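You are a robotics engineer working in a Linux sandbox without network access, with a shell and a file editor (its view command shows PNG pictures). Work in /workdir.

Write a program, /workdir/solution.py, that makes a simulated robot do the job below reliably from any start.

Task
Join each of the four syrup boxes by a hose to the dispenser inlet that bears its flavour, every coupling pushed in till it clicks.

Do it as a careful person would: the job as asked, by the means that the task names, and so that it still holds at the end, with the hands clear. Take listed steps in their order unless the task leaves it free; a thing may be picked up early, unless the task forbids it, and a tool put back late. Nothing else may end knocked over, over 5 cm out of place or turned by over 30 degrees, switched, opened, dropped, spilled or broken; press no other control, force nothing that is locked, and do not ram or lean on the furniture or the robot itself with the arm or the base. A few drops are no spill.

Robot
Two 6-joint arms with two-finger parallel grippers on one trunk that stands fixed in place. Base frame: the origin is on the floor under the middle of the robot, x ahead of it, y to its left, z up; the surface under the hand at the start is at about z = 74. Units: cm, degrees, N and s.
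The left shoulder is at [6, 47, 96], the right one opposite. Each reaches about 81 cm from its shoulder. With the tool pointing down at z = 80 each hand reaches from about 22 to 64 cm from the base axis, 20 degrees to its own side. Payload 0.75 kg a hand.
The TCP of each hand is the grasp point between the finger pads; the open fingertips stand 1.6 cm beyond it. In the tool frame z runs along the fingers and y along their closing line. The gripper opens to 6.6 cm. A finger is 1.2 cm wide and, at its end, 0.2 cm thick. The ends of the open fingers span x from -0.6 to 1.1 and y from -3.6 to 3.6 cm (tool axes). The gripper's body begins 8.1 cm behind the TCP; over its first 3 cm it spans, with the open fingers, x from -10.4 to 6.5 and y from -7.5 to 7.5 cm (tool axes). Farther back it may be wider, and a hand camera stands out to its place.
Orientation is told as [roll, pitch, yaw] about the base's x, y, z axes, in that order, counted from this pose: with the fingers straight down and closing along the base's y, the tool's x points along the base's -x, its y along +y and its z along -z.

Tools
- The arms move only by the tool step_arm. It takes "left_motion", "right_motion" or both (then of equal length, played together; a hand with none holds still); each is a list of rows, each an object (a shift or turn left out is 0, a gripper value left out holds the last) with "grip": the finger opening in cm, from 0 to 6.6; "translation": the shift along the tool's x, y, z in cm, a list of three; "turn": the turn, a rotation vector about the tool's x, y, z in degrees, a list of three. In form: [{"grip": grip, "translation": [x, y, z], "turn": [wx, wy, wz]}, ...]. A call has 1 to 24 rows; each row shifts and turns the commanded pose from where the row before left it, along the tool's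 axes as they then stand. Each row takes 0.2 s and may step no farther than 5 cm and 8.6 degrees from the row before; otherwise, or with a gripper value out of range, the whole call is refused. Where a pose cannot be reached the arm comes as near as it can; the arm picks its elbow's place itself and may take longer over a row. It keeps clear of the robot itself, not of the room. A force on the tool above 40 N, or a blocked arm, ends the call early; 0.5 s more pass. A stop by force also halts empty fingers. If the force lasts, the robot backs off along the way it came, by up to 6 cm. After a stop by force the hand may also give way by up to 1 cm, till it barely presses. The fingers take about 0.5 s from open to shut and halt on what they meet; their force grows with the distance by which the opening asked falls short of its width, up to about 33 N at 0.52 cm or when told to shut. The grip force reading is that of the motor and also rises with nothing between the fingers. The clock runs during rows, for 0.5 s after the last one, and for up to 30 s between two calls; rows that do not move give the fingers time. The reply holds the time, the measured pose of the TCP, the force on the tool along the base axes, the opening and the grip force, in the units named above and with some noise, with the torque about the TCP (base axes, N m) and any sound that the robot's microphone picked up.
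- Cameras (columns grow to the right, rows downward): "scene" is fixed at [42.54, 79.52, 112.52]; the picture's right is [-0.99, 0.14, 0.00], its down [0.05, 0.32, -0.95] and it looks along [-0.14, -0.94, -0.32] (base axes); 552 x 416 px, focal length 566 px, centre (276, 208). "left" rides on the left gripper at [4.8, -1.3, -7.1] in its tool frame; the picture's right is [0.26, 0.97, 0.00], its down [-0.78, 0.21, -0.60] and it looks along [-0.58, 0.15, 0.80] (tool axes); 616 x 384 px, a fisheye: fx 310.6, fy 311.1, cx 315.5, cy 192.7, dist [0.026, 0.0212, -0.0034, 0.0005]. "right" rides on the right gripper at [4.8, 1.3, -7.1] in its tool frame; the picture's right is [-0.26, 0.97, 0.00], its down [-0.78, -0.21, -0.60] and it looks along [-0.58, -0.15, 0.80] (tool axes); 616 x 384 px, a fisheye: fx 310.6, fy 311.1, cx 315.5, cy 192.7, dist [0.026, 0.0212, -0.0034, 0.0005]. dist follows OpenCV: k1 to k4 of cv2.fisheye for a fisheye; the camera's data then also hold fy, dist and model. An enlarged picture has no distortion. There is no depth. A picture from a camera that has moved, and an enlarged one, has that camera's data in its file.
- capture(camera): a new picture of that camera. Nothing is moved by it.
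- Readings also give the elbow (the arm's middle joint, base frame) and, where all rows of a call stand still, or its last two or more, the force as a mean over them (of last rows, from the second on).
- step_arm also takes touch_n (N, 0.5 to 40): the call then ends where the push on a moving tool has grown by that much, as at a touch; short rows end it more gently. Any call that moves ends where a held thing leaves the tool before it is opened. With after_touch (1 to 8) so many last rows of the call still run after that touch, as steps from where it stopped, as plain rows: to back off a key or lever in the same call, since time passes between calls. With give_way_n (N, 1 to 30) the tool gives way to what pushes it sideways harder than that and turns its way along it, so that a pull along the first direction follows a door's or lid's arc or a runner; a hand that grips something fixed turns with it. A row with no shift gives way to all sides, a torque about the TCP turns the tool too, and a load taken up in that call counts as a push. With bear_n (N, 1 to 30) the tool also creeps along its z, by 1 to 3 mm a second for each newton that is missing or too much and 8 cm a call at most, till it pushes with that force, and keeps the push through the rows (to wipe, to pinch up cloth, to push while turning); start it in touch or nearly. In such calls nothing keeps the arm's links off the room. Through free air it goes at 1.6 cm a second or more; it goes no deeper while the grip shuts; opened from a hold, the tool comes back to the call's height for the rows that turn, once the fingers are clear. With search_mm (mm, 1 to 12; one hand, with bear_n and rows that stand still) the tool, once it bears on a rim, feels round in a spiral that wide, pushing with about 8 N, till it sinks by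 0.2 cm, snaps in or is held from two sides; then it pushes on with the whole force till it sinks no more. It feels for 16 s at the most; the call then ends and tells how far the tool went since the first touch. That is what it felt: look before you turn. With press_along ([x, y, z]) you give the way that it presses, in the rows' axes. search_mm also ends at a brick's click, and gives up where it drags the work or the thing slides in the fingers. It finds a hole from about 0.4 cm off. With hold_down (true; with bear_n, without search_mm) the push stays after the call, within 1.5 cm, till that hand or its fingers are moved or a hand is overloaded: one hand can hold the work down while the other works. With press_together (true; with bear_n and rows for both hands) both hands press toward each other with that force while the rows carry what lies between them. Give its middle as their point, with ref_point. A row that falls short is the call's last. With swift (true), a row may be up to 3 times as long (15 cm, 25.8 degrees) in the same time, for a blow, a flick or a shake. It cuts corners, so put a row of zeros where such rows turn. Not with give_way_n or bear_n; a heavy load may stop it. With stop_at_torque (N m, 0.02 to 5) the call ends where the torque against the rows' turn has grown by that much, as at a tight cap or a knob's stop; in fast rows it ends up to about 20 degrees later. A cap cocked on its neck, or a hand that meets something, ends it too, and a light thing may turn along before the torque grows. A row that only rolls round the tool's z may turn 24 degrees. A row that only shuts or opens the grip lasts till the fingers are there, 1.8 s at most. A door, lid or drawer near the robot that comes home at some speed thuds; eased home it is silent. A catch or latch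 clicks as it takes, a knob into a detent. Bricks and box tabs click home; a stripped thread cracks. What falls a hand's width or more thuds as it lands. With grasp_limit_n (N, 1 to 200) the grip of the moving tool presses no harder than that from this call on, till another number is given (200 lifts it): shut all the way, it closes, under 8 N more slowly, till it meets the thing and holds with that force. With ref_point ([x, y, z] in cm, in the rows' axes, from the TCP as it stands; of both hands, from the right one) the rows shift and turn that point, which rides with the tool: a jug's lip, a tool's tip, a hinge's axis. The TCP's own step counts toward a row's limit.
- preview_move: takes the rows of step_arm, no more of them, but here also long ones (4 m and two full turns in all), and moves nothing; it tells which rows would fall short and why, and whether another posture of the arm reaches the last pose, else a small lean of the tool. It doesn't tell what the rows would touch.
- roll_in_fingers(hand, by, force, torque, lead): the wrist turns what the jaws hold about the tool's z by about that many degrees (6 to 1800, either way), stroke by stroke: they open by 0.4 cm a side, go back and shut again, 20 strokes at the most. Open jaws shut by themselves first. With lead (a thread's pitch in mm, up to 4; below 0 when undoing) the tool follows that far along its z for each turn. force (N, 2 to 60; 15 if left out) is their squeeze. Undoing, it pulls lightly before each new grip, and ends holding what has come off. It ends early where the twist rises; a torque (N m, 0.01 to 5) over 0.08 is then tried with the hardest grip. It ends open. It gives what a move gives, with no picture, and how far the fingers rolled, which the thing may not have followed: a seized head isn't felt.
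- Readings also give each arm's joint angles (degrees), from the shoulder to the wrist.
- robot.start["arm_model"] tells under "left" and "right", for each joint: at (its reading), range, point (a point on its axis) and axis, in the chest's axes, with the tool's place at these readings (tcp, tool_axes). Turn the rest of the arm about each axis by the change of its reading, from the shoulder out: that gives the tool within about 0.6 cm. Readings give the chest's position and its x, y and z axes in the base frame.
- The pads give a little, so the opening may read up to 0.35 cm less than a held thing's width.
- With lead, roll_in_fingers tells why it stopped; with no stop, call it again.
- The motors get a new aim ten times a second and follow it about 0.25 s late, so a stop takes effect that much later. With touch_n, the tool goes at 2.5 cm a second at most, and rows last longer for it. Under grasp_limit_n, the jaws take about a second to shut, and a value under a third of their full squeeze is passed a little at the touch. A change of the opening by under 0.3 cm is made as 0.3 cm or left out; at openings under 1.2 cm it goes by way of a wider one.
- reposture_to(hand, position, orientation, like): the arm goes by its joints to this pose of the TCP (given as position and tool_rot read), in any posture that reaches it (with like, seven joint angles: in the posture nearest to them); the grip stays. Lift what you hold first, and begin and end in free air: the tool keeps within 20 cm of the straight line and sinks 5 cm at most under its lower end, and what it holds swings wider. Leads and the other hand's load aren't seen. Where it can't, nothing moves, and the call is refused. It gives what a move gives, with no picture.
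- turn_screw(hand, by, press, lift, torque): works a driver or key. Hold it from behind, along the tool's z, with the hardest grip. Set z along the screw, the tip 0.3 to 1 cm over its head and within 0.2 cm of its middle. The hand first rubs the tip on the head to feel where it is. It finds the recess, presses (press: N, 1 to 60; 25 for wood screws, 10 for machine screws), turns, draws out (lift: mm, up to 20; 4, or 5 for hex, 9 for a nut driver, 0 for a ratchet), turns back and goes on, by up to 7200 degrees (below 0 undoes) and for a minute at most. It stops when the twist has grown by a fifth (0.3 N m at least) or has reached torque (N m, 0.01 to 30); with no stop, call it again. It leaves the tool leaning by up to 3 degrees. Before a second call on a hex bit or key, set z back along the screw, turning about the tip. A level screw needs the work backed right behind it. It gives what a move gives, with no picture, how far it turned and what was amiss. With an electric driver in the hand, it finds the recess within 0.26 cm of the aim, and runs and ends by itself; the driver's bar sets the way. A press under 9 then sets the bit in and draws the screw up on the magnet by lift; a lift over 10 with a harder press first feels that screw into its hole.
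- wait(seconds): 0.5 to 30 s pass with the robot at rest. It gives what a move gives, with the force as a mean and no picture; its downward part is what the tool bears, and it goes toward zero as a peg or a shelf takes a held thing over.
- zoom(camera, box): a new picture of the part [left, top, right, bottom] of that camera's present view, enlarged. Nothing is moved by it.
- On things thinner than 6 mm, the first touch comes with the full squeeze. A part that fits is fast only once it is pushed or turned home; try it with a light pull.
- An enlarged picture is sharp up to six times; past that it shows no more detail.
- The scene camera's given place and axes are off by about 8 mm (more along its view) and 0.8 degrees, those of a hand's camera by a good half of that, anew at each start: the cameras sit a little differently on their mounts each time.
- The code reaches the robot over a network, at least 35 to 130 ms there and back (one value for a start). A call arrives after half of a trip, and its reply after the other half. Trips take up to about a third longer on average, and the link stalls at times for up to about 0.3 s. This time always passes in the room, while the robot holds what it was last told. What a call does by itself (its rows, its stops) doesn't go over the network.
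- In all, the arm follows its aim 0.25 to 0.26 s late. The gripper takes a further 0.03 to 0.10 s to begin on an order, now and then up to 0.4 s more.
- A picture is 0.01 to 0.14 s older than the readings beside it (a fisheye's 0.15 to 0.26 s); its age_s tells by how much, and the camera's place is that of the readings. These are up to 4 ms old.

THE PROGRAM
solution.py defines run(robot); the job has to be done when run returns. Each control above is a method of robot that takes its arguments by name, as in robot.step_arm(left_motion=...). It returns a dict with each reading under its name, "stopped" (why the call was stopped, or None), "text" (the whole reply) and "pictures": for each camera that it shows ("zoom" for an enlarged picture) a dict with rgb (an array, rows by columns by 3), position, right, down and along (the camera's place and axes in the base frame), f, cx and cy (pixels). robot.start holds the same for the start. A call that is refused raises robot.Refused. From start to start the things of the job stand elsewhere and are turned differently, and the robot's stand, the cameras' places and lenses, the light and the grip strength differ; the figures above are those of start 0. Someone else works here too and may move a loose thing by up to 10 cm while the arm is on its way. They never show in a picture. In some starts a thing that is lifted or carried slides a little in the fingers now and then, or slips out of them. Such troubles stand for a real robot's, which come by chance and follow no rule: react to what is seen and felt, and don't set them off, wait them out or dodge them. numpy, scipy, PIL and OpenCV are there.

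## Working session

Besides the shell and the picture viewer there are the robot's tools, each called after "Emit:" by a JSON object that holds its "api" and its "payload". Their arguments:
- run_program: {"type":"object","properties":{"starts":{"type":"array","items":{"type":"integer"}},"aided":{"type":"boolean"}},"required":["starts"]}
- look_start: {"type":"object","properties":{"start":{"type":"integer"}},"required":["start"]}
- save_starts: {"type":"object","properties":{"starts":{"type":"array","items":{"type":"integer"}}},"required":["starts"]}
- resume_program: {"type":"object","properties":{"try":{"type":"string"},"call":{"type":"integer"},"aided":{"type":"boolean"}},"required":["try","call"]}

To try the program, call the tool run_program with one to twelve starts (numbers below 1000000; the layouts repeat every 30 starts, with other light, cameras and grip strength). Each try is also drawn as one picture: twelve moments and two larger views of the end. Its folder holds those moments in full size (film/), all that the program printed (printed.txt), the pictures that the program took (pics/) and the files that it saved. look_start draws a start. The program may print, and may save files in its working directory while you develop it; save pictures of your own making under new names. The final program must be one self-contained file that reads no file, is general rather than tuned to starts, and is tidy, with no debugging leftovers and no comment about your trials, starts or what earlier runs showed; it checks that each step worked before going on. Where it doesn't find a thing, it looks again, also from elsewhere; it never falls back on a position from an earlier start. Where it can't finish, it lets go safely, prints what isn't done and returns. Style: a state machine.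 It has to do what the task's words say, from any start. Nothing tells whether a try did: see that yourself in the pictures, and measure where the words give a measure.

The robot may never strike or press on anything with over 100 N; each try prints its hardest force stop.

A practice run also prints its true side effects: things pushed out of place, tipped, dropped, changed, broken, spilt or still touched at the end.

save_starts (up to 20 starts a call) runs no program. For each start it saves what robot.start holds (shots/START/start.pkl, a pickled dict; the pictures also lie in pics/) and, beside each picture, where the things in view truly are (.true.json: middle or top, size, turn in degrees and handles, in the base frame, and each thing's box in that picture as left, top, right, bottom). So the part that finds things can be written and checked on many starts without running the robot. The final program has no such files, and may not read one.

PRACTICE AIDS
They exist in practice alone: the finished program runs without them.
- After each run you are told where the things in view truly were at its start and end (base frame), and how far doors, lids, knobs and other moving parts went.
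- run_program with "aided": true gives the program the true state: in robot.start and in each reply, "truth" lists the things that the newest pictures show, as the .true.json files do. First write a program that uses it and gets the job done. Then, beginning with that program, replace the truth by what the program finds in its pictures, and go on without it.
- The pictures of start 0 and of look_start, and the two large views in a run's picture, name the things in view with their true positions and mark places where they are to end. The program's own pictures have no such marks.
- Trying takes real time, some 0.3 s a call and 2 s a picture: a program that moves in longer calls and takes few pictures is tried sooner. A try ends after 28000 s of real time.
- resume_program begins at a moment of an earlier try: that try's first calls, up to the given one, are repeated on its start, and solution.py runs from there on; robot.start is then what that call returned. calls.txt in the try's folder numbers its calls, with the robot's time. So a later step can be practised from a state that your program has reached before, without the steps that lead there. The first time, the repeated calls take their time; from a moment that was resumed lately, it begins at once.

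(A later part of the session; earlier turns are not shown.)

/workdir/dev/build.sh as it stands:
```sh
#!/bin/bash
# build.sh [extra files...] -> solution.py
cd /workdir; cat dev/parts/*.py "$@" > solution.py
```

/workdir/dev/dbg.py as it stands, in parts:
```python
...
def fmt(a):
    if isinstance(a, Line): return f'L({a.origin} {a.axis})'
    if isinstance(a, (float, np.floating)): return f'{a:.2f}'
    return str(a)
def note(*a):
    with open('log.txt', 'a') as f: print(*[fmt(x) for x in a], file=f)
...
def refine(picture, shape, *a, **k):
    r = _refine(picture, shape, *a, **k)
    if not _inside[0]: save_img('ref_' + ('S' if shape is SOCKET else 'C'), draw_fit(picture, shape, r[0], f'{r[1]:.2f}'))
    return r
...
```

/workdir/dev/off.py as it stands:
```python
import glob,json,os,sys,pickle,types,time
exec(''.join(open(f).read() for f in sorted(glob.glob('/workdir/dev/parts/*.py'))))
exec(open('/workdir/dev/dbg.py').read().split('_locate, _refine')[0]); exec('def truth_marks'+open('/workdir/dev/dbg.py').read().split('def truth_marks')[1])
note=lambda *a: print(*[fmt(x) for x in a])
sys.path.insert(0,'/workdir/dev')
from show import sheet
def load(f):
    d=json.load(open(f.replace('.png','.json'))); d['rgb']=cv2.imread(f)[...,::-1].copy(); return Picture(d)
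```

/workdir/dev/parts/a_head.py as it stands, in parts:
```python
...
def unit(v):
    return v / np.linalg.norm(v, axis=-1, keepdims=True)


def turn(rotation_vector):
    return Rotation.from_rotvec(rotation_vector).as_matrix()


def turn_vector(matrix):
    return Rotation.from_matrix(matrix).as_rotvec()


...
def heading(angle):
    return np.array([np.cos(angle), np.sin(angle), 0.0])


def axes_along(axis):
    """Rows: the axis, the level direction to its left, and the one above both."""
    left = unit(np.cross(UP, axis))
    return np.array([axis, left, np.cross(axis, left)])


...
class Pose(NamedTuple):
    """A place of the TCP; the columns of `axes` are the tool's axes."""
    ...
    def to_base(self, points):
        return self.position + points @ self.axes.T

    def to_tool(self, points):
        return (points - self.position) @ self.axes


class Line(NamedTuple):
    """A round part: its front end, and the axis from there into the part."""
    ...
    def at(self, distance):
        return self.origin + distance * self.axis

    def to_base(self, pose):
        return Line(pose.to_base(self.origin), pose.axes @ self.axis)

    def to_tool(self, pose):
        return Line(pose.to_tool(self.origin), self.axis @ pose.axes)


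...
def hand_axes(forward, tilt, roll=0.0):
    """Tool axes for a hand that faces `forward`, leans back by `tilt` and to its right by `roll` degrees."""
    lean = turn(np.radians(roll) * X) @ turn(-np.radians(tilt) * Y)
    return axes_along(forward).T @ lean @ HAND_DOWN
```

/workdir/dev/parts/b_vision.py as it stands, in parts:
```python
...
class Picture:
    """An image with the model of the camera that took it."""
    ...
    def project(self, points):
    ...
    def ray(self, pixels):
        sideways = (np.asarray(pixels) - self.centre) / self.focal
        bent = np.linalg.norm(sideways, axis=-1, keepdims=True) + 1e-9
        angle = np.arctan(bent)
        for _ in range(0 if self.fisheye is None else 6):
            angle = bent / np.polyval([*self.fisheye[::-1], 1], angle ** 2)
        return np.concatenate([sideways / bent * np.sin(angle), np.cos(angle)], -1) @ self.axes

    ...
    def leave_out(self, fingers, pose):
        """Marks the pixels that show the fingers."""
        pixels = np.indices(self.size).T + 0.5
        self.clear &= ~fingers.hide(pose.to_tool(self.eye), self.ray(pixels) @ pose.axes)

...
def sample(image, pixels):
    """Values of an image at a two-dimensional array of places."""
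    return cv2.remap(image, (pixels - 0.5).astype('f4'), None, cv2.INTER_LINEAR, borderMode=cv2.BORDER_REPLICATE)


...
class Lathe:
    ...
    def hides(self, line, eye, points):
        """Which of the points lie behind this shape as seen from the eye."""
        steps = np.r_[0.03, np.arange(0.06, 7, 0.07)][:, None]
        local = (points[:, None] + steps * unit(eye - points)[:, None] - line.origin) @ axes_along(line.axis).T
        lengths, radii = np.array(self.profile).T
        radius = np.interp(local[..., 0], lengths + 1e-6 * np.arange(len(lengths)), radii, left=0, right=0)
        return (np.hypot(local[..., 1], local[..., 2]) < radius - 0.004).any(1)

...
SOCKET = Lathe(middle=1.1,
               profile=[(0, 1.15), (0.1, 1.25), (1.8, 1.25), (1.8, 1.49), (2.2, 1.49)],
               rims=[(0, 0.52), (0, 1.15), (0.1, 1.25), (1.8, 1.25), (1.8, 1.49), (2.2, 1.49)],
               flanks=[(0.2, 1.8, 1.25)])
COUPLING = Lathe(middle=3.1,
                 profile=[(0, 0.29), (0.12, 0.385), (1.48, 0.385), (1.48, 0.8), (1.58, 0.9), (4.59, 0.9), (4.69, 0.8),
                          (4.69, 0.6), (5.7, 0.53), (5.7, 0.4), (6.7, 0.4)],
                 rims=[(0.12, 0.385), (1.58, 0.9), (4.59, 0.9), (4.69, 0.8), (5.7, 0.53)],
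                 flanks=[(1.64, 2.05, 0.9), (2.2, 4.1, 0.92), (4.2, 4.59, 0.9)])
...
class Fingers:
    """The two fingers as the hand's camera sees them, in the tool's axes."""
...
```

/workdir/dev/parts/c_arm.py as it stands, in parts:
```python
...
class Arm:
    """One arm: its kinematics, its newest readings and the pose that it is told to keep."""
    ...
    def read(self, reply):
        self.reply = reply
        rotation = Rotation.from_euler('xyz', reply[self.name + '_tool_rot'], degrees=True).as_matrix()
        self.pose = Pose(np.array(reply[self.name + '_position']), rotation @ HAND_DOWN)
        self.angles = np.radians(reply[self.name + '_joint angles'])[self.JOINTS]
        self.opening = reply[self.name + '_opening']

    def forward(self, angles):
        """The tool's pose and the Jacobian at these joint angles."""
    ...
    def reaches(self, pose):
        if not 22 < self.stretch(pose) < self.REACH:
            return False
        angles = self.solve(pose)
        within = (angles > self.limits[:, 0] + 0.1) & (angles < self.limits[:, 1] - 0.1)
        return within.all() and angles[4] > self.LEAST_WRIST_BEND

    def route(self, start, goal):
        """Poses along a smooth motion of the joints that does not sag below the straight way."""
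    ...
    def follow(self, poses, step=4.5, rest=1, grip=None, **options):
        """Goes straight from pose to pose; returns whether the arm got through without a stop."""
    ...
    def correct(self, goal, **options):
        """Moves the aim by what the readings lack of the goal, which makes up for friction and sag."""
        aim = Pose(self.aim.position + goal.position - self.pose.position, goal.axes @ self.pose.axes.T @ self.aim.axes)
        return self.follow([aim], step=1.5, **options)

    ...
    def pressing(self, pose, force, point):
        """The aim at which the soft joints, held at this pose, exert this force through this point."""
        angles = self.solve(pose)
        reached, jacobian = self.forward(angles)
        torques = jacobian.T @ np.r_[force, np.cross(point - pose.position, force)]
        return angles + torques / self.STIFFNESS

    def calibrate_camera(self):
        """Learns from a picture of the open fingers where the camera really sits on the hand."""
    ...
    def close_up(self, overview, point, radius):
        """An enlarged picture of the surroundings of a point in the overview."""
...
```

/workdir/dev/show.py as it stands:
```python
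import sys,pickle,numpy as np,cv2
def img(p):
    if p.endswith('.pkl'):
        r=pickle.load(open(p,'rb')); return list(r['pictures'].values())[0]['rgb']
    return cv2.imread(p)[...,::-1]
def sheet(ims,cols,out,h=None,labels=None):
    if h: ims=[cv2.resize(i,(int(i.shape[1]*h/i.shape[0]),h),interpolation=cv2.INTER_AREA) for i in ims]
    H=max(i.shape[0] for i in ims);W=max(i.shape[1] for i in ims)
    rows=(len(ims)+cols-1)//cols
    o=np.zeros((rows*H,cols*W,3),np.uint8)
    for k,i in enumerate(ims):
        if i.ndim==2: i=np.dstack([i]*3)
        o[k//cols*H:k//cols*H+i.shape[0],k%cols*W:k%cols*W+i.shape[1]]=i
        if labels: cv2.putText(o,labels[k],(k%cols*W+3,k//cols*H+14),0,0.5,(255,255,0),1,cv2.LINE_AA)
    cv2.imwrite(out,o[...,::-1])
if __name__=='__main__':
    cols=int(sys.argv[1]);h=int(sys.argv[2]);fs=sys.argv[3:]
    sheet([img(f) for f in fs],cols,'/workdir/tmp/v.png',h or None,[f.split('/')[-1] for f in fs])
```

```bash
cd /workdir; cut -c1-260 runs/015_start0/log.txt; cat runs/015_start0/solution.py | cut -c1-220; for r in 012 014; do echo == $r; cut -c1-220 runs/${r}_start0/log.txt | head -30; done
```

```text
['stopped', 'text', 'time', 'left_position', 'left_tool_rot', 'left_force', 'left_torque', 'left_opening', 'left_grasp_force', 'left_joint angles', 'left_elbow', 'right_position', 'right_tool_rot', 'right_force', 'right_torque', 'right_opening', 'right_grasp_f
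0 [0. 0. 0. 0. 0. 0.]
 cmd [54.16 14.39 79.39] -> [54.16, 14.39, 79.39] [0.6, -23.4, 0.5] F [2.9, -2.4, 1.4] op 1.65 33.0 t 37.4  
6 [-1.54 -0.22 -0.37 -0.71 -0.45  0.  ]
go cmd [55.45 15.51 79.92] -> [54.18, 14.42, 79.41] [0.5, -22.7, 0.8] F [-15.7, 7.4, 1.6] op 1.65 32.9 t 38.8  
12 [-3.08 -0.44 -0.74 -1.41 -0.9   0.01]
go cmd [56.72 16.68 80.45] -> [54.2, 14.44, 79.4] [0.3, -22.6, 0.8] F [-14.2, -0.4, 3.5] op 1.65 33.3 t 40.1  
18 [-4.4  -0.67 -1.11 -2.12 -1.35  0.01]
go cmd [57.85 17.7  81.  ] -> [54.19, 14.45, 79.38] [0.4, -22.6, 0.7] F [-23.9, 3.7, 1.3] op 1.65 32.9 t 41.3  
24 [-4.4  -0.89 -1.48 -2.82 -1.8   0.01]
go cmd [58.26 17.54 81.55] -> [54.2, 14.45, 79.37] [0.4, -22.7, 0.7] F [-25.5, 4.6, 1.5] op 1.65 33.5 t 42.5  
28 [-4.4  -1.04 -1.72 -3.29 -2.1   0.01]
go cmd [58.55 17.44 81.93] -> [54.24, 14.46, 79.37] [0.5, -22.8, 0.5] F [-31.6, 8.4, -1.6] op 1.65 33.2 t 43.6  
32 [-4.4  -1.18 -1.97 -3.76 -2.4   0.02]
go cmd [58.86 17.34 82.31] -> [54.42, 14.47, 79.39] [0.8, -23.3, 0.0] F [-30.9, 6.7, -2.3] op 1.65 32.6 t 44.8  ['heard: snap']
35 [-4.4  -1.3  -2.15 -4.11 -2.64  0.02]
go cmd [54.44 14.41 79.36] -> [54.44, 14.41, 79.36] [1.0, -23.3, -0.1] F [1.3, -2.3, 2.3] op 1.65 32.9 t 45.8 stopped in row 3 (left hand): the force on the tool passed its limit at 40 N (the readings are from after the stop); the commanded pose is now the mea
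time: 45.8
left_position: [54.44, 14.41, 79.36]
left_tool_rot: [1.0, -23.3, -0.1]
left_force: [1.3, -2.3, 2.3]
left_mean force: [-37.03, 12.81, -0.59]
left_torque: [-0.07, -0.21, 0.01]
left_opening: 1.65
left_grasp_force: 32.9
left_joint angles: [39.1, 46.8, 0.0, 72.0, -21.5, 45.4, 52.2]
left_elbow: [26.22, 30.61, 112.2]
right_position: [43.6, -26.19, 99.64]
right_tool_rot: [-0.5, 1.1, 0.2]
right_force: [0.7, 1.2, 0.8]
right_mean force: [0.68, 0.94, 0.24]
right_torque: [0.03, 0.01, 0.01]
right_opening: 6.6
right_grasp_force: 0.0
right_joint angles: [28.9, 15.3, 0.0, 82.0, 0.2, 84.0, 28.6]
right_elbow: [17.9, -40.41, 123.4]
left joints allow a turn about the tool's z of: [220.0, -120.0]
chest position: [-0.02, 0.0, 95.98]
chest axes: [[1.0, 0.0, 0.0002], [0.0, 1.0, 0.0], [-0.0002, 0.0, 1.0]]
stops so far: 1, the hardest at 40 N
stopped in row 3 (left hand): the force on the tool passed its limit at 40 N (the readings are from after the stop); the commanded pose is now the measured one
go cmd [54.14 14.39 79.39] -> [54.42, 14.4, 79.35] [0.7, -23.6, 0.1] F [9.2, -7.6, -0.6] op 1.65 33.1 t 46.6  ['stops so far: 1, the hardest at 40 N']
grip cmd [54.14 14.39 79.39] -> [54.09, 14.58, 78.96] [0.8, -23.2, 0.3] F [1.3, -0.4, -1.8] op 3.04 0.0 t 47.6  ['stops so far: 1, the hardest at 40 N']
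go cmd [53.14 14.39 84.39] -> [53.31, 14.64, 83.65] [0.7, -23.3, 0.7] F [8.0, -6.7, -2.4] op 3.04 0.1 t 48.6  ['stops so far: 1, the hardest at 40 N']
import sys; sys.path.insert(0,'/workdir/dev')
from models0 import *
from kin import Kin
def run(robot):
    L=Arm(robot,'left'); K=Kin(pickle.load(open('/workdir/shots/0/start.pkl','rb')),'left')
    log(list(robot.start.keys()))
    axis=unit(np.array([1,.02,.02])); p0,Rs=L.p.copy(),L.R.copy(); q0=K.q(L.r,'left')
    Kq=np.array([75,230,250,55,90,17.]); tip=Rs@np.array([-2.0,0,2.3])
    L.zoom('a8',[70,270,150,330],'scene')
    for F in (0,6,12,18,24,28,32,35,38,41,44):
        s=(pose(L.r,'left')[0]-p0)@axis
        q=K.ik(p0+s*axis,Rs,q0); J=K.fk(q)[2].copy(); J[:3]/=100
        w=np.r_[F*axis,np.cross(tip/100,F*axis)]; dq=J.T@w/Kq; dq[0]=np.clip(dq[0],-np.radians(4.4),np.radians(4.4))
        p,R,_=K.fk(q+dq); log(F,np.degrees(dq))
        r=L.go(p,R,hold=2,step=1.7) if F else L.step([{}])
        if not F: L.p=np.array([53.77,14.36,79.33])
        if r['stopped'] or 'click' in r['text']: break
    log(r['text'])
    L.zoom('a9',[70,270,150,330],'scene')
    L.go(p0+axis*((pose(L.r,'left')[0]-p0)@axis-0.3),Rs)
    L.grip(3); L.rel([-1,0,5]); L.zoom('a10',[70,270,150,330],'scene')
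    print(open('log.txt').read())
== 012
in cmd [52.42 14.33 79.3 ] -> [53.06, 14.31, 79.32] [0.8, -22.3, 0.7] F [-14.3, 9.6, 5.4] op 1.65 33.0 t 21.9  
gw cmd [52.42 14.33 79.3 ] -> [53.1, 14.3, 79.29] [1.1, -21.7, 0.7] F [-20.1, 12.6, 7.2] op 1.65 32.9 t 23.4  
[-0.04, -0.23, 0.11]
gw cmd [52.42 14.33 79.3 ] -> [53.33, 14.31, 78.89] [1.4, -21.2, 0.6] F [-22.8, 14.0, 7.6] op 1.66 32.8 t 25.0  
[-0.06, -0.26, 0.18]
gw cmd [52.42 14.33 79.3 ] -> [53.49, 14.26, 78.69] [1.7, -20.8, 0.5] F [-24.9, 15.3, 6.7] op 1.66 33.0 t 26.6  
[-0.05, -0.19, 0.17]
gw cmd [52.42 14.33 79.3 ] -> [53.57, 14.23, 78.6] [2.0, -20.2, 0.5] F [-30.8, 18.9, 11.0] op 1.66 32.8 t 28.1  
[-0.04, -0.19, 0.22]
gw cmd [53.56 14.23 78.6 ] -> [53.56, 14.23, 78.6] [2.2, -19.7, 0.6] F [1.1, -2.0, 4.5] op 1.66 33.4 t 29.2 stopped in row 3 (left hand): the force on the tool passed its limit at 40 N (the readings are from after the st
[-0.04, 0.0, 0.01]
grip cmd [53.56 14.23 78.6 ] -> [53.58, 14.18, 78.61] [2.0, -19.8, 0.6] F [1.0, -1.0, 0.9] op 2.97 0.0 t 30.2  ['stops so far: 1, the hardest at 40 N']
go cmd [52.56 14.23 83.6 ] -> [52.92, 14.41, 82.74] [2.3, -19.6, 0.7] F [8.4, -6.2, -2.4] op 2.97 0.1 t 31.2  ['stops so far: 1, the hardest at 40 N']
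== 014
0 [0. 0. 0. 0. 0. 0.]
go cmd [52.87 14.34 79.31] -> [52.87, 14.34, 79.29] [0.5, -22.8, 0.7] F [-7.9, 6.4, 1.0] op 1.65 33.0 t 21.5  
2 [-0.51 -0.07 -0.12 -0.24 -0.15  0.  ]
go cmd [53.3  14.69 79.48] -> [53.02, 14.4, 79.35] [0.3, -22.7, 0.9] F [-9.0, 5.7, 1.3] op 1.65 32.9 t 22.7  
4 [-1.03 -0.15 -0.25 -0.47 -0.29  0.  ]
go cmd [53.89 15.06 79.66] -> [53.13, 14.37, 79.32] [0.3, -22.8, 0.8] F [-10.7, 5.4, 1.6] op 1.65 33.4 t 24.0  
6 [-1.54 -0.22 -0.37 -0.71 -0.44  0.  ]
go cmd [54.42 15.43 79.83] -> [53.24, 14.4, 79.31] [0.4, -22.8, 0.7] F [-13.8, 6.7, 0.8] op 1.65 32.9 t 25.2  
9 [-2.31 -0.33 -0.56 -1.07 -0.67  0.  ]
go cmd [55.17 16.   80.1 ] -> [53.31, 14.4, 79.31] [0.4, -22.8, 0.6] F [-14.8, 4.8, -0.2] op 1.65 33.0 t 26.6  
12 [-3.08 -0.44 -0.74 -1.42 -0.89  0.  ]
go cmd [55.86 16.58 80.37] -> [53.34, 14.41, 79.31] [0.3, -22.9, 0.6] F [-15.0, 3.4, 0.4] op 1.65 33.0 t 27.9  
15 [-3.85 -0.55 -0.93 -1.77 -1.12  0.  ]
go cmd [56.51 17.17 80.64] -> [53.63, 14.46, 79.32] [0.3, -23.3, 0.5] F [-17.0, 3.9, -1.8] op 1.65 32.7 t 29.3  
18 [-4.4  -0.67 -1.11 -2.13 -1.35  0.01]
go cmd [57.3  17.61 80.92] -> [53.86, 14.5, 79.33] [0.4, -23.0, 0.6] F [-24.6, 5.4, -1.1] op 1.65 32.9 t 30.7  
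21 [-4.4  -0.78 -1.29 -2.48 -1.59  0.01]
go cmd [57.75 17.56 81.21] -> [53.94, 14.51, 79.34] [0.5, -23.0, 0.6] F [-28.6, 7.7, 0.6] op 1.65 32.7 t 31.8  
24 [-4.4  -0.89 -1.48 -2.84 -1.82  0.01]
go cmd [58.04 17.49 81.49] -> [53.99, 14.51, 79.35] [0.6, -22.9, 0.6] F [-26.6, 5.6, -0.6] op 1.65 32.8 t 33.0  
27 [-4.4  -1.   -1.66 -3.19 -2.06  0.01]
go cmd [58.3  17.42 81.77] -> [54.02, 14.5, 79.34] [0.7, -22.9, 0.6] F [-30.7, 9.3, 0.0] op 1.65 33.5 t 34.2  
30 [-4.4  -1.11 -1.85 -3.55 -2.29  0.01]
go cmd [58.53 17.35 82.06] -> [54.07, 14.48, 79.35] [0.8, -23.1, 0.3] F [-33.1, 9.1, -0.3] op 1.65 32.5 t 35.3  
go cmd [53.77 14.36 79.33] -> [54.15, 14.39, 79.38] [0.6, -23.4, 0.5] F [2.2, -0.1, 1.8] op 1.65 32.8 t 36.6  
grip cmd [53.77 14.36 79.33] -> [54.09, 14.36, 79.37] [0.4, -23.2, 0.7] F [1.0, -1.2, 0.2] op 3.04 0.1 t 37.5  
go cmd [52.77 14.36 84.33] -> [53.4, 14.78, 83.38] [0.7, -22.7, 1.4] F [8.0, -6.7, -2.3] op 3.04 0.1 t 38.5  
```

```bash
cd /workdir; sed -n 18,50p runs/020_start0/calls.txt | tr '\n' ';'; echo; sed -n 60,100p runs/020_start0/calls.txt | tr '\n' ';'; python3 - <<'E'
import pickle
s=pickle.load(open('shots/0/start.pkl','rb')); print(s['arm_model']['left']); print(s['text'][:1500])
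E
```

```text
18 26.9 s step_arm;19 28.3 s step_arm;20 28.4 s capture;21 28.4 s zoom;22 34.2 s step_arm;23 36.5 s step_arm;24 36.6 s capture;25 36.7 s zoom;26 38.6 s step_arm;27 39.6 s step_arm;28 39.6 s zoom;29 40.7 s step_arm;30 40.8 s zoom;31 41.8 s step_arm;32 41.9 s zoom;33 42.9 s step_arm;34 43.0 s zoom;35 44.0 s step_arm;36 45.0 s step_arm;37 46.0 s step_arm;38 46.9 s step_arm;39 48.1 s step_arm;40 49.1 s step_arm;41 50.2 s step_arm;42 52.2 s step_arm;43 53.5 s step_arm;44 55.1 s step_arm;45 56.6 s step_arm;46 58.1 s step_arm;47 59.6 s step_arm;48 61.1 s step_arm;49 62.1 s step_arm;50 63.0 s step_arm;
60 79.0 s step_arm;61 79.9 s step_arm;62 81.4 s step_arm;63 82.4 s step_arm;64 83.8 s step_arm;65 83.8 s capture;66 83.9 s zoom;67 89.6 s step_arm;68 93.6 s step_arm;69 93.6 s capture;70 93.7 s zoom;71 95.7 s step_arm;72 96.6 s step_arm;73 96.7 s zoom;74 97.7 s step_arm;75 97.8 s zoom;76 98.8 s step_arm;77 98.9 s zoom;78 100.0 s step_arm;79 100.0 s zoom;80 101.2 s step_arm;81 102.1 s step_arm;82 103.1 s step_arm;83 104.1 s step_arm;84 105.0 s step_arm;85 106.0 s step_arm;86 107.0 s step_arm;87 107.9 s step_arm;88 108.9 s step_arm;89 110.8 s step_arm;90 112.8 s step_arm;91 114.8 s step_arm;92 116.8 s step_arm;93 117.8 s step_arm;94 119.1 s step_arm;95 120.4 s step_arm;96 121.4 s step_arm;97 122.3 s step_arm;98 123.5 s step_arm;99 127.0 s step_arm;{'at': [45.82, 28.0, 0.0, 68.35, 0.13, 85.03, 45.56], 'range': [[-175.0, 175.0], [-104.0, 70.0], [0.0, 0.0], [2.0, 178.0], [-175.0, 175.0], [-105.0, 126.0], [-175.0, 175.0]], 'point': [[6.0, 47.0, -4.8], [6.0, 47.0, 0.0], [6.0, 47.0, 0.0], [19.48, 33.13, 23.69], [33.33, 18.87, 21.48], [40.26, 11.75, 20.37], [40.07, 11.91, 9.9]], 'axis': [[0.0, 0.0, -1.0], [0.7171, 0.6969, 0.0], [0.0, 0.0, 0.0], [0.7171, 0.6969, 0.0], [-0.6927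, 0.7127, 0.1106], [0.717, 0.6971, -0.0022], [0.0185, -0.0158, 0.9997]], 'slides': [False, False, False, False, False, False, False], 'tcp': [39.9, 12.06, 0.4], 'tool_axes': [[-0.9998, 0.0034, 0.0177], [0.0037, 0.9999, 0.0157], [-0.0177, 0.0158, -0.9997]]}
time: 0.0
left_position: [39.9, 12.05, 96.41]
left_tool_rot: [0.9, 1.0, -0.2]
left_force: [0.2, -0.5, 0.8]
left_torque: [-0.04, 0.01, 0.0]
left_opening: 6.6
left_grasp_force: 0.1
left_joint angles: [45.8, 28.0, 0.0, 68.3, 0.1, 85.0, 45.6]
left_elbow: [19.49, 33.11, 119.7]
right_position: [43.63, -26.18, 99.66]
right_tool_rot: [-0.6, 1.1, 0.3]
right_force: [-0.2, -0.2, 0.8]
right_torque: [0.01, 0.04, 0.01]
right_opening: 6.6
right_grasp_force: 0.0
right_joint angles: [29.0, 15.3, 0.0, 81.8, 0.0, 84.1, 28.6]
right_elbow: [17.98, -40.39, 123.39]
chest position: [-0.01, -0.01, 95.98]
chest axes: [[1.0, 0.0, 0.0], [0.0, 1.0, 0.0], [0.0, 0.0, 1.0]]
```

```bash
cd /workdir; cat > dev/res.py <<'E'
def resumed(robot, name, shot):
    now = robot.start
    robot.start = pickle.load(open(f'/workdir/shots/{shot}/start.pkl', 'rb'))
    arm = Arm(robot, name); arm.read(now); arm.aim = arm.pose
    return arm
def heard(arm):
    return (arm.reply['stopped'] or '')[:62], [l for l in arm.reply['text'].split('\n') if l.startswith('heard')]
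def torques(arm):
    J = arm.forward(arm.angles)[1]
    return J.T @ np.r_[arm.reply[arm.name + '_force'], 100 * np.array(arm.reply[arm.name + '_torque'])] / 100
E
cat > tmp/e2.py <<'E'
def run(robot):
    arm = resumed(robot, 'left', 0); arm.camera_error = np.array([0.3, -0.26, 0.39])
    held = Line(np.array([-2.39, 0, 2.12]), unit(np.array([0.91, 0.01, -0.42]))); socket = Line(np.array([55.76, -3.07, 78.37]), unit(np.array([1, .01, 0])))
    axis = socket.axis; frame = axes_along(axis); start = arm.pose; point = start.to_base(held.at(1))
    overview = arm.picture()
    def look():
        picture = arm.close_up(overview, overview.eye + 10 * overview.ray((320, 175)), 3.8)
        c, s1 = refine(picture, COUPLING, held.to_base(arm.pose))
        s, s2 = refine(picture, SOCKET, socket, False, lambda points: COUPLING.hides(c, picture.eye, points))
        print('   look', fmt(c.to_tool(arm.pose)), fmt(s1), fmt(s), fmt(s2), axes_along(s.axis) @ (c.origin - s.origin), np.degrees(axes_along(s.axis) @ -c.axis)[1:])
    def aim(force, lateral=0, spin=(0, 0, 0)):
        R = turn(np.radians(np.array(spin) @ frame))
        pose = Pose(point + R @ (start.position - point), R @ start.axes)
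        return arm.forward(arm.pressing(pose, force * axis + lateral * frame[1], point))[0]
    def go(*a):
        arm.follow([aim(*a)], step=3)
        print(a, frame @ (arm.pose.to_base(held.origin) - socket.origin), np.degrees(frame @ turn_vector(arm.pose.axes @ start.axes.T)), arm.reply['left_force'], torques(arm), *heard(arm))
    look(); go(10); go(17); look()
    for spin in [(8, 0, 0), (-8, 0, 0), (0, 0, 0), (0, 4, 0), (0, -4, 0), (0, 0, 0), (0, 0, 4), (0, 0, -4), (0, 0, 0)]: go(17, 0, spin)
    look()
    for f in (22, 25, 28, 31, 34): go(f, -(f - 17))
    look()
E
dev/build.sh dev/dbg.py dev/res.py tmp/e2.py
```

```text
(no output)
```

Emit:
{"api": "resume_program", "payload": {"try": "020_start0", "call": 44}}

```text
start 0: the program ran to its end; ended at 73 s after 21 calls; force stops 0; side effects: sl hose2 b is still touched; picture: runs/021_start0/film.png
truly, at the start (base frame, cm): syrup hose middle [36.1, 21.2, 74.5]; hose coupling middle [31.9, 5.6, 74.9], turned 175.0 degrees; hose coupling middle [38.3, 5.2, 74.9], turned 173.0 degrees; syrup hose middle [46.3, 24.6, 74.5]; hose coupling middle [43.7, 8.7, 74.9], turned -179.0 degrees; hose coupling middle [50.1, 8.9, 74.9], turned 179.0 degrees; syrup hose middle [41.1, -32.2, 74.5]; hose coupling middle [33.7, -17.9, 74.9], turned -165.0 degrees; hose coupling middle [39.8, -16.1, 74.9], turned -166.0 degrees; syrup hose middle [50.7, -34.6, 74.5]; hose coupling middle [45.0, -19.5, 74.9], turned -171.0 degrees; hose coupling middle [51.3, -18.4, 74.9], turned -173.0 degrees; drip mat middle [45.8, -4.6, 74.2], turned -91.0 degrees; mint syrup box middle [66.0, -24.5, 79.7], turned -89.0 degrees; grape syrup box middle [67.9, 15.0, 79.7], turned -90.0 degrees; peach syrup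 box middle [67.0, -40.4, 79.7], turned -98.0 degrees
truly, at the end (base frame, cm): syrup hose middle [35.6, 21.0, 74.5]; hose coupling middle [31.9, 5.6, 74.9], turned -3.0 degrees; hose coupling middle [37.6, 4.9, 74.9], turned -175.0 degrees; syrup hose middle [45.1, 11.2, 75.2]; hose coupling middle [41.9, 1.4, 74.9], turned -150.0 degrees; hose coupling middle [55.0, -2.3, 78.2], turned 88.0 degrees; syrup hose middle [41.1, -32.2, 74.5]; hose coupling middle [33.7, -17.9, 74.9], turned -165.0 degrees; hose coupling middle [39.8, -16.1, 74.9], turned -166.0 degrees; syrup hose middle [50.7, -34.6, 74.5]; hose coupling middle [45.0, -19.5, 74.9], turned -171.0 degrees; hose coupling middle [51.3, -18.4, 74.9], turned -173.0 degrees; drip mat middle [45.8, -4.6, 74.2], turned -91.0 degrees; syrup dispenser middle [67.9, -4.9, 89.0], turned -90.0 degrees; grape syrup box middle [67.9, 15.0, 79.7], turned -90.0 degrees; mint syrup box middle [66.0, -24.5, 79.7], turned -89.0 degrees
   look L([-2.38  0.02  2.09] [ 0.91  0.   -0.41]) 0.72 L([55.89 -3.08 78.32] [1.   0.02 0.  ]) 0.93 [1.09 0.02 0.05] [0.07 0.55]
(10,) [ 1.22  0.04 -0.02] [ 0.18  0.04 -0.13] [-12.3, 2.0, -1.9] [ 5.27  3.07  3.54  0.73  1.9  -0.06]  []
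(17,) [ 1.22  0.07 -0.02] [ 0.39 -0.01 -0.36] [-23.2, 4.9, -2.4] [ 9.33  4.99  6.31  1.33  3.46 -0.05]  []
   look L([-2.39  0.02  2.1 ] [ 0.91  0.   -0.41]) 0.69 L([55.86 -3.   78.31] [1.   0.02 0.  ]) 0.92 [1.11 0.02 0.04] [-0.24  0.49]
(17, 0, (8, 0, 0)) [1.35 0.14 0.08] [7.86 0.05 0.  ] [-24.9, 7.7, -1.4] [ 8.86  4.6   6.06  1.98  3.55 -0.05]  []
(17, 0, (-8, 0, 0)) [ 1.52 -0.01 -0.14] [-7.77 -0.04  0.35] [-5.9, -9.7, -1.9] [ 7.8   1.28  0.46  0.62  0.93 -0.09]  ['heard: snap']
(17, 0, (0, 0, 0)) [1.63 0.31 0.12] [-0.56 -0.45  0.45] [-18.2, 2.0, -5.9] [ 8.22  6.34  6.11  1.19  2.89 -0.02]  []
(17, 0, (0, 4, 0)) [ 1.71  0.34 -0.06] [ 0.4   2.77 -0.03] [-21.1, 4.6, -4.9] [ 8.42  6.05  6.36  0.96  3.31 -0.31]  []
(17, 0, (0, -4, 0)) [1.72 0.21 0.21] [-0.33 -3.9   0.95] [-7.4, -11.2, 2.2] [ 8.97 -1.47 -1.16  1.39 -0.42  0.28]  []
(17, 0, (0, 0, 0)) [1.73 0.27 0.16] [ 0.26 -1.07  0.3 ] [-19.5, 2.0, -4.5] [ 8.73  5.42  5.66  1.13  2.68 -0.08]  []
(17, 0, (0, 0, 4)) [1.72 0.37 0.19] [-0.11 -0.65  3.59] [-19.0, 3.9, -4.1] [ 7.96  5.34  5.78  1.01  2.64 -0.31]  []
(17, 0, (0, 0, -4)) [1.8  0.19 0.09] [-0.53 -0.22 -2.82] [-4.9, -11.3, -5.1] [7.55 3.17 1.25 1.21 0.54 0.3 ]  []
(17, 0, (0, 0, 0)) [1.8  0.27 0.1 ] [-0.42 -0.62  0.08] [-7.8, -9.7, -1.5] [ 8.83  0.79  0.21  1.25  0.03 -0.08]  []
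   look L([-2.18 -0.13  1.84] [ 0.9   0.02 -0.44]) 0.25 L([55.76 -3.07 78.37] [1.   0.01 0.  ]) 0.00 [1.49 0.24 0.31] [-1.34 -0.19]
(22, -5) [1.79 0.27 0.12] [-0.17 -0.87  0.35] [-6.9, -9.8, -4.0] [ 8.44  2.8   1.43  1.24  0.59 -0.06]  []
(25, -8) [1.8  0.27 0.11] [-0.15 -0.96  0.05] [-14.4, -2.0, -3.8] [8.17 4.39 4.17 1.17 2.15 0.01]  []
(28, -11) [1.8  0.27 0.12] [-0.15 -0.96  0.05] [-16.9, 0.8, -6.0] [ 8.2   6.62  6.15  1.11  3.1  -0.09]  []
(31, -14) [1.8  0.26 0.12] [-0.15 -0.96 -0.05] [-23.2, 5.7, -6.2] [8.75 7.97 8.25 1.37 4.23 0.11]  []
(34, -17) [1.81 0.27 0.14] [ 0.05 -1.02 -0.07] [-35.0, 18.2, -7.5] [ 8.43 11.45 13.1   1.24  6.77  0.1 ]  []
   look L([-2.09 -0.14  1.81] [ 0.89  0.02 -0.46]) 0.24 L([55.76 -3.07 78.37] [1.   0.01 0.  ]) 0.00 [1.41 0.23 0.34] [-2.2  -0.66]
```

```bash
cd /workdir; python3 - <<'E'
s=open('tmp/e2.py').read()
s=s[:s.index("    look(); go(10)")]+'''    for f in (5, 8, 11, 14, 17):
        for spin in (8, -8, 8, -8):
            go(f, 0, (spin, 0, 0))
            if 'snap' in arm.reply['text']: go(0); look(); return
'''
open('tmp/e2.py','w').write(s)
E
dev/build.sh dev/dbg.py dev/res.py tmp/e2.py
```

```text
(no output)
```

Emit:
{"api": "resume_program", "payload": {"try": "020_start0", "call": 44}}

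```text
start 0: the program ran to its end; ended at 75 s after 15 calls; force stops 0; side effects: sl hose2 b is still touched; picture: runs/022_start0/film.png
truly, at the start (base frame, cm): syrup hose middle [36.1, 21.2, 74.5]; hose coupling middle [31.9, 5.6, 74.9], turned 175.0 degrees; hose coupling middle [38.3, 5.2, 74.9], turned 173.0 degrees; syrup hose middle [46.3, 24.6, 74.5]; hose coupling middle [43.7, 8.7, 74.9], turned -179.0 degrees; hose coupling middle [50.1, 8.9, 74.9], turned 179.0 degrees; syrup hose middle [41.1, -32.2, 74.5]; hose coupling middle [33.7, -17.9, 74.9], turned -165.0 degrees; hose coupling middle [39.8, -16.1, 74.9], turned -166.0 degrees; syrup hose middle [50.7, -34.6, 74.5]; hose coupling middle [45.0, -19.5, 74.9], turned -171.0 degrees; hose coupling middle [51.3, -18.4, 74.9], turned -173.0 degrees; drip mat middle [45.8, -4.6, 74.2], turned -91.0 degrees; mint syrup box middle [66.0, -24.5, 79.7], turned -89.0 degrees; grape syrup box middle [67.9, 15.0, 79.7], turned -90.0 degrees; peach syrup box middle [67.0, -40.4, 79.7], turned -98.0 degrees
truly, at the end (base frame, cm): syrup hose middle [35.6, 21.0, 74.5]; hose coupling middle [31.9, 5.6, 74.9], turned -3.0 degrees; hose coupling middle [37.6, 4.9, 74.9], turned -175.0 degrees; syrup hose middle [45.0, 11.2, 75.3]; hose coupling middle [41.9, 1.4, 74.9], turned -150.0 degrees; hose coupling middle [54.8, -2.4, 78.3], turned 85.0 degrees; syrup hose middle [41.1, -32.2, 74.5]; hose coupling middle [33.7, -17.9, 74.9], turned -165.0 degrees; hose coupling middle [39.8, -16.1, 74.9], turned -166.0 degrees; syrup hose middle [50.7, -34.6, 74.5]; hose coupling middle [45.0, -19.5, 74.9], turned -171.0 degrees; hose coupling middle [51.3, -18.4, 74.9], turned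 -173.0 degrees; drip mat middle [45.8, -4.6, 74.2], turned -91.0 degrees; syrup dispenser middle [67.9, -5.0, 89.0], turned -90.0 degrees; grape syrup box middle [67.9, 15.0, 79.7], turned -90.0 degrees; mint syrup box middle [66.0, -24.5, 79.7], turned -89.0 degrees
(5, 0, (8, 0, 0)) [1.29 0.1  0.11] [ 8.1  -0.21 -0.  ] [-10.5, 6.4, -2.2] [ 2.37  3.39  3.73  0.65  2.03 -0.09]  []
(5, 0, (-8, 0, 0)) [ 1.18 -0.08 -0.15] [-7.41  0.1  -0.22] [-0.5, -4.2, 1.6] [ 2.27 -1.34 -1.17  0.19 -0.2  -0.04]  []
(5, 0, (8, 0, 0)) [1.31 0.11 0.14] [ 7.9  -0.15  0.01] [-10.9, 7.4, -1.9] [ 2.06  3.33  3.85  0.54  2.15 -0.1 ]  []
(5, 0, (-8, 0, 0)) [ 1.21 -0.05 -0.17] [-7.49  0.39 -0.2 ] [0.9, -4.5, 2.2] [ 1.68 -1.88 -1.68  0.23 -0.42  0.03]  []
(8, 0, (8, 0, 0)) [1.35 0.12 0.14] [ 7.99 -0.12  0.15] [-16.8, 8.8, -1.1] [ 4.29  3.56  4.73  1.03  2.81 -0.06]  []
(8, 0, (-8, 0, 0)) [ 1.25 -0.04 -0.17] [-7.4   0.41 -0.06] [-3.2, -3.6, 2.0] [ 3.47 -1.07 -0.52  0.26  0.35 -0.1 ]  []
(8, 0, (8, 0, 0)) [1.38 0.13 0.18] [ 7.85 -0.37 -0.11] [-12.3, 4.4, -3.8] [ 4.24  4.48  4.33  1.04  2.12 -0.08]  []
(8, 0, (-8, 0, 0)) [ 1.34  0.01 -0.09] [-7.75 -0.1  -0.16] [-2.4, -3.6, 2.4] [ 2.91 -1.55 -0.95  0.29  0.05  0.01]  []
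(11, 0, (8, 0, 0)) [1.48 0.14 0.17] [ 7.74 -0.28 -0.05] [-15.3, 5.6, -3.0] [ 5.11  4.42  4.75  1.24  2.52 -0.05]  []
(11, 0, (-8, 0, 0)) [ 1.43  0.08 -0.06] [-7.65 -0.1   0.17] [-2.1, -6.8, 0.6] [ 4.43 -0.7  -0.89  0.36  0.1  -0.08]  []
(11, 0, (8, 0, 0)) [1.57 0.15 0.2 ] [ 7.5  -0.52  0.15] [-14.9, 4.5, -4.1] [ 5.41  4.77  4.69  1.26  2.2  -0.04]  []
(11, 0, (-8, 0, 0)) [1.54 0.11 0.01] [-7.78 -0.34  0.09] [-1.2, -8.0, 1.0] [ 4.59 -1.25 -1.48  0.38 -0.15 -0.09]  ['heard: snap']
(0,) [1.55 0.12 0.22] [-0.24 -0.57  0.05] [-0.6, -0.1, -5.6] [0.38 3.61 2.03 0.08 0.44 0.01]  []
   look L([-2.33 -0.04  2.13] [ 0.91  0.03 -0.41]) 0.46 L([55.8  -3.05 78.35] [ 1.    0.02 -0.  ]) 0.96 [1.47 0.04 0.24] [-1.05  1.74]
```

```bash
cd /workdir; cat > tmp/e3.py <<'E'
def survey_pose(arm, pitch):
    axes = turn(-np.radians(pitch) * Y) @ hand_axes(heading(np.radians(-15 * arm.side)), 0)
    return Pose(np.array([30, 18 * arm.side, 110]) - axes @ arm.camera, axes)
def run(robot):
    out = {}
    for h in ('left', 'right'):
        arm = Arm(robot, h)
        arm.follow(arm.route(arm.aim, survey_pose(arm, -27)))
        ok = arm.calibrate_camera(); views = []
        for pitch in (-27, -2, 23):
            goal = survey_pose(arm, pitch)
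            arm.follow(arm.route(arm.aim, goal), grip=0); arm.correct(goal)
            r = robot.capture(camera=h)
            views.append(dict(data=r['pictures'][h], pose=tuple(arm.pose), opening=arm.opening, error=arm.camera_error))
            note(h, ok, arm.camera_error, arm.reaches(goal), arm.pose.position - goal.position, np.degrees(arm.angles))
        out[h] = views
        arm.follow(arm.route(arm.aim, Pose(np.array([30, 42 * arm.side, 104]), hand_axes(X, 0))))
    pickle.dump(out, open('survey.pkl', 'wb'))
E
dev/build.sh dev/dbg.py tmp/e3.py
```

```text
(no output)
```

Emit:
{"api": "run_program", "payload": {"starts": [3,11]}}

```text
start 3: the program ran to its end; ended at 26 s after 24 calls; force stops 0; side effects: none; picture: runs/023_start3/film.png
truly, at the start (base frame, cm): syrup hose middle [31.1, 27.1, 75.0]; hose coupling middle [29.2, 11.9, 75.0], turned -171.0 degrees; hose coupling middle [35.4, 11.8, 74.9], turned -166.0 degrees; syrup hose middle [38.1, 25.9, 75.4]; hose coupling middle [49.8, 15.9, 74.9], turned 44.0 degrees; hose coupling middle [53.1, 20.9, 75.0], turned 53.0 degrees; syrup hose middle [46.1, -28.8, 74.5]; hose coupling middle [33.9, -18.2, 74.9], turned -144.0 degrees; hose coupling middle [39.0, -14.3, 74.9], turned -143.0 degrees; syrup hose middle [52.0, -28.3, 77.9]; hose coupling middle [45.8, -14.8, 74.9], turned 15.0 degrees; hose coupling middle [52.0, -13.1, 74.9], turned 13.0 degrees; drip mat middle [44.1, -3.4, 74.2], turned -88.0 degrees; grape syrup box middle [66.3, 14.1, 79.7], turned -90.0 degrees; mint syrup box middle [67.1, -23.7, 79.7], turned -89.0 degrees; syrup dispenser middle [67.9, -5.0, 89.0], turned -90.0 degrees
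truly, at the end (base frame, cm): syrup hose middle [31.1, 27.1, 75.0]; hose coupling middle [29.2, 11.9, 75.0], turned -171.0 degrees; hose coupling middle [35.4, 11.8, 74.9], turned -166.0 degrees; syrup hose middle [38.1, 25.9, 75.4]; hose coupling middle [49.8, 15.9, 74.9], turned 44.0 degrees; hose coupling middle [53.1, 20.9, 75.0], turned 53.0 degrees; syrup hose middle [46.1, -28.8, 74.5]; hose coupling middle [33.9, -18.2, 74.9], turned -144.0 degrees; hose coupling middle [39.0, -14.3, 74.9], turned -143.0 degrees; syrup hose middle [52.0, -28.3, 77.9]; hose coupling middle [45.8, -14.8, 74.9], turned 15.0 degrees; hose coupling middle [52.0, -13.1, 74.9], turned 13.0 degrees; peach syrup box middle [65.3, -40.5, 79.7], turned -96.0 degrees; lemon syrup box middle [65.1, 32.6, 79.7], turned -72.0 degrees

start 11: the program ran to its end; ended at 28 s after 24 calls; force stops 0; side effects: none; picture: runs/023_start11/film.png
truly, at the start (base frame, cm): syrup hose middle [31.9, 36.7, 74.5]; hose coupling middle [33.8, 20.7, 74.9], turned -162.0 degrees; hose coupling middle [39.9, 22.6, 74.9], turned -163.0 degrees; syrup hose middle [50.4, 32.3, 74.5]; hose coupling middle [45.3, 16.9, 74.9], turned 172.0 degrees; hose coupling middle [51.7, 16.2, 74.9], turned 170.0 degrees; syrup hose middle [35.5, -24.2, 74.5]; hose coupling middle [31.9, -8.5, 74.9], turned -179.0 degrees; hose coupling middle [38.3, -8.3, 74.9], turned 180.0 degrees; syrup hose middle [52.2, -21.4, 74.5]; hose coupling middle [46.1, -6.9, 74.9], turned -162.0 degrees; hose coupling middle [52.1, -4.9, 74.9], turned -163.0 degrees; drip mat middle [44.7, 5.5, 74.2], turned -88.0 degrees; mint syrup box middle [67.9, -15.0, 79.7], turned -90.0 degrees; peach syrup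 box middle [66.4, -29.7, 79.7], turned -94.0 degrees; syrup dispenser middle [67.9, 5.0, 89.0], turned -90.0 degrees
truly, at the end (base frame, cm): syrup hose middle [31.9, 36.7, 74.5]; hose coupling middle [33.8, 20.7, 74.9], turned -162.0 degrees; hose coupling middle [39.9, 22.6, 74.9], turned -163.0 degrees; syrup hose middle [50.4, 32.3, 74.5]; hose coupling middle [45.3, 16.9, 74.9], turned 172.0 degrees; hose coupling middle [51.7, 16.2, 74.9], turned 170.0 degrees; syrup hose middle [35.5, -24.2, 74.5]; hose coupling middle [31.9, -8.5, 74.9], turned -179.0 degrees; hose coupling middle [38.3, -8.3, 74.9], turned 180.0 degrees; syrup hose middle [52.2, -21.4, 74.5]; hose coupling middle [46.1, -6.9, 74.9], turned -162.0 degrees; hose coupling middle [52.1, -4.9, 74.9], turned -163.0 degrees; lemon syrup box middle [66.5, 39.1, 79.7], turned -90.0 degrees
```

```bash
cd /workdir; cat runs/023_start3/log.txt; python3 dev/show.py 3 384 runs/023_start3/pics/00[2346-8]*.png; ls runs/023_start3/pics
```

```text
left True [-0.5   0.08 -0.07] True [0.   0.06 0.08] [ 39.8  18.9  77.4  17.4 104.3  26.1]
left True [-0.5   0.08 -0.07] True [ 0.1   0.04 -0.06] [43.9 11.5 81.5  1.5 88.7 28.8]
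left True [-0.5   0.08 -0.07] True [-0.02  0.02 -0.16] [ 50.5   3.5  89.8 -18.7  72.9  38.8]
right True [-0.79  0.4  -0.06] True [-0.03  0.01  0.01] [ 40.4  19.9  76.3  17.6 104.2  26.7]
right True [-0.79  0.4  -0.06] True [ 0.1   0.03 -0.06] [44.5 12.5 80.3  1.4 88.8 29.4]
right True [-0.79  0.4  -0.06] True [ 0.04 -0.04 -0.1 ] [ 50.7   4.5  88.5 -18.5  73.2  39. ]
000_left.json
000_left.png
000_right.json
000_right.png
000_scene.json
000_scene.png
002_left.json
002_left.png
005_left.json
005_left.png
009_left.json
009_left.png
012_left.json
012_left.png
016_right.json
016_right.png
019_right.json
019_right.png
023_right.json
023_right.png
026_right.json
026_right.png
```

View /workdir/tmp/v.png

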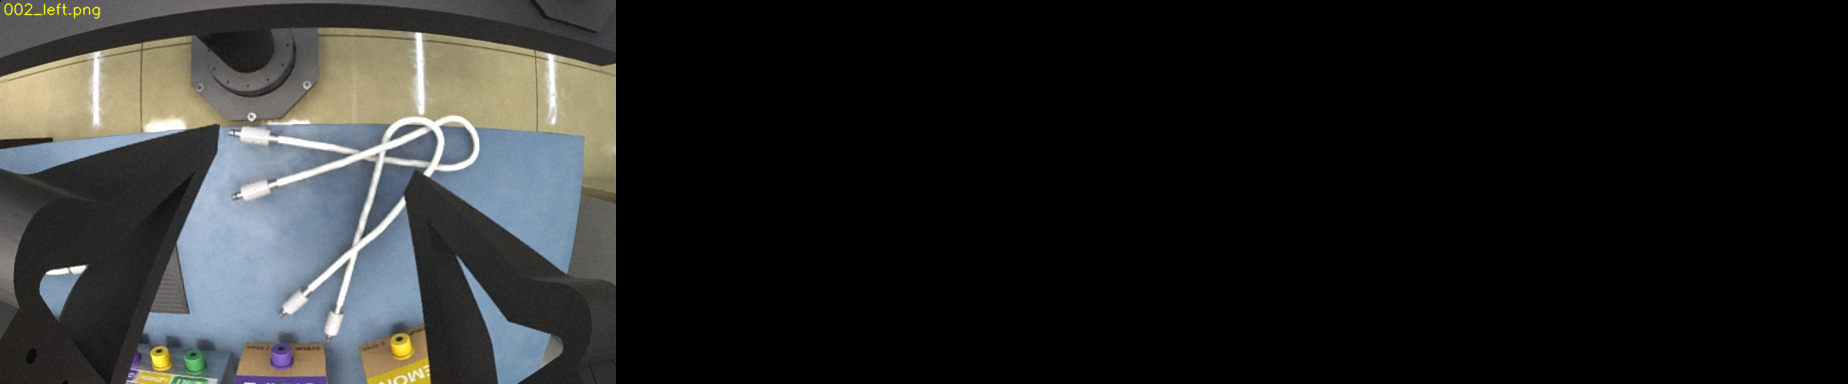

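```bash
cd /workdir; cat >> dev/off.py <<'E'
def views_of(f, h):
    out=[]
    for v in pickle.load(open(f,'rb'))[h]:
        p=Picture(v['data']); pose=Pose(*v['pose']); p.eye-=pose.axes@v['error']; p.leave_out(Fingers(v['opening']),pose); out.append(p)
    return out
E
cat > tmp/t6.py <<'E'
exec(open('/workdir/dev/off.py').read())
ims=[]
for r in ('023_start3','023_start11'):
  for h,side in(('left',1),('right',-1)):
    V=views_of(f'runs/{r}/survey.pkl',h)
    xs,ys=np.arange(66,6,-.2),np.arange(side*22+45,side*22-45,-.2)
    P=np.dstack([*np.meshgrid(xs,ys,indexing='ij'),np.full((len(xs),len(ys)),74.5)])
    tot=0;W=1e-9
    for p in V:
        px=p.project(P); w=sample(ndimage.distance_transform_edt(p.clear).astype('f4'),px)[...,None]**4
        tot=tot+w*sample(p.rgb,px); W=W+w
    ims.append(cv2.resize((tot/W).astype('u1'),None,fx=1.8,fy=1.8))
sheet(ims,2,'tmp/v.png')
E
python3 tmp/t6.py
```

```text
(no output)
```

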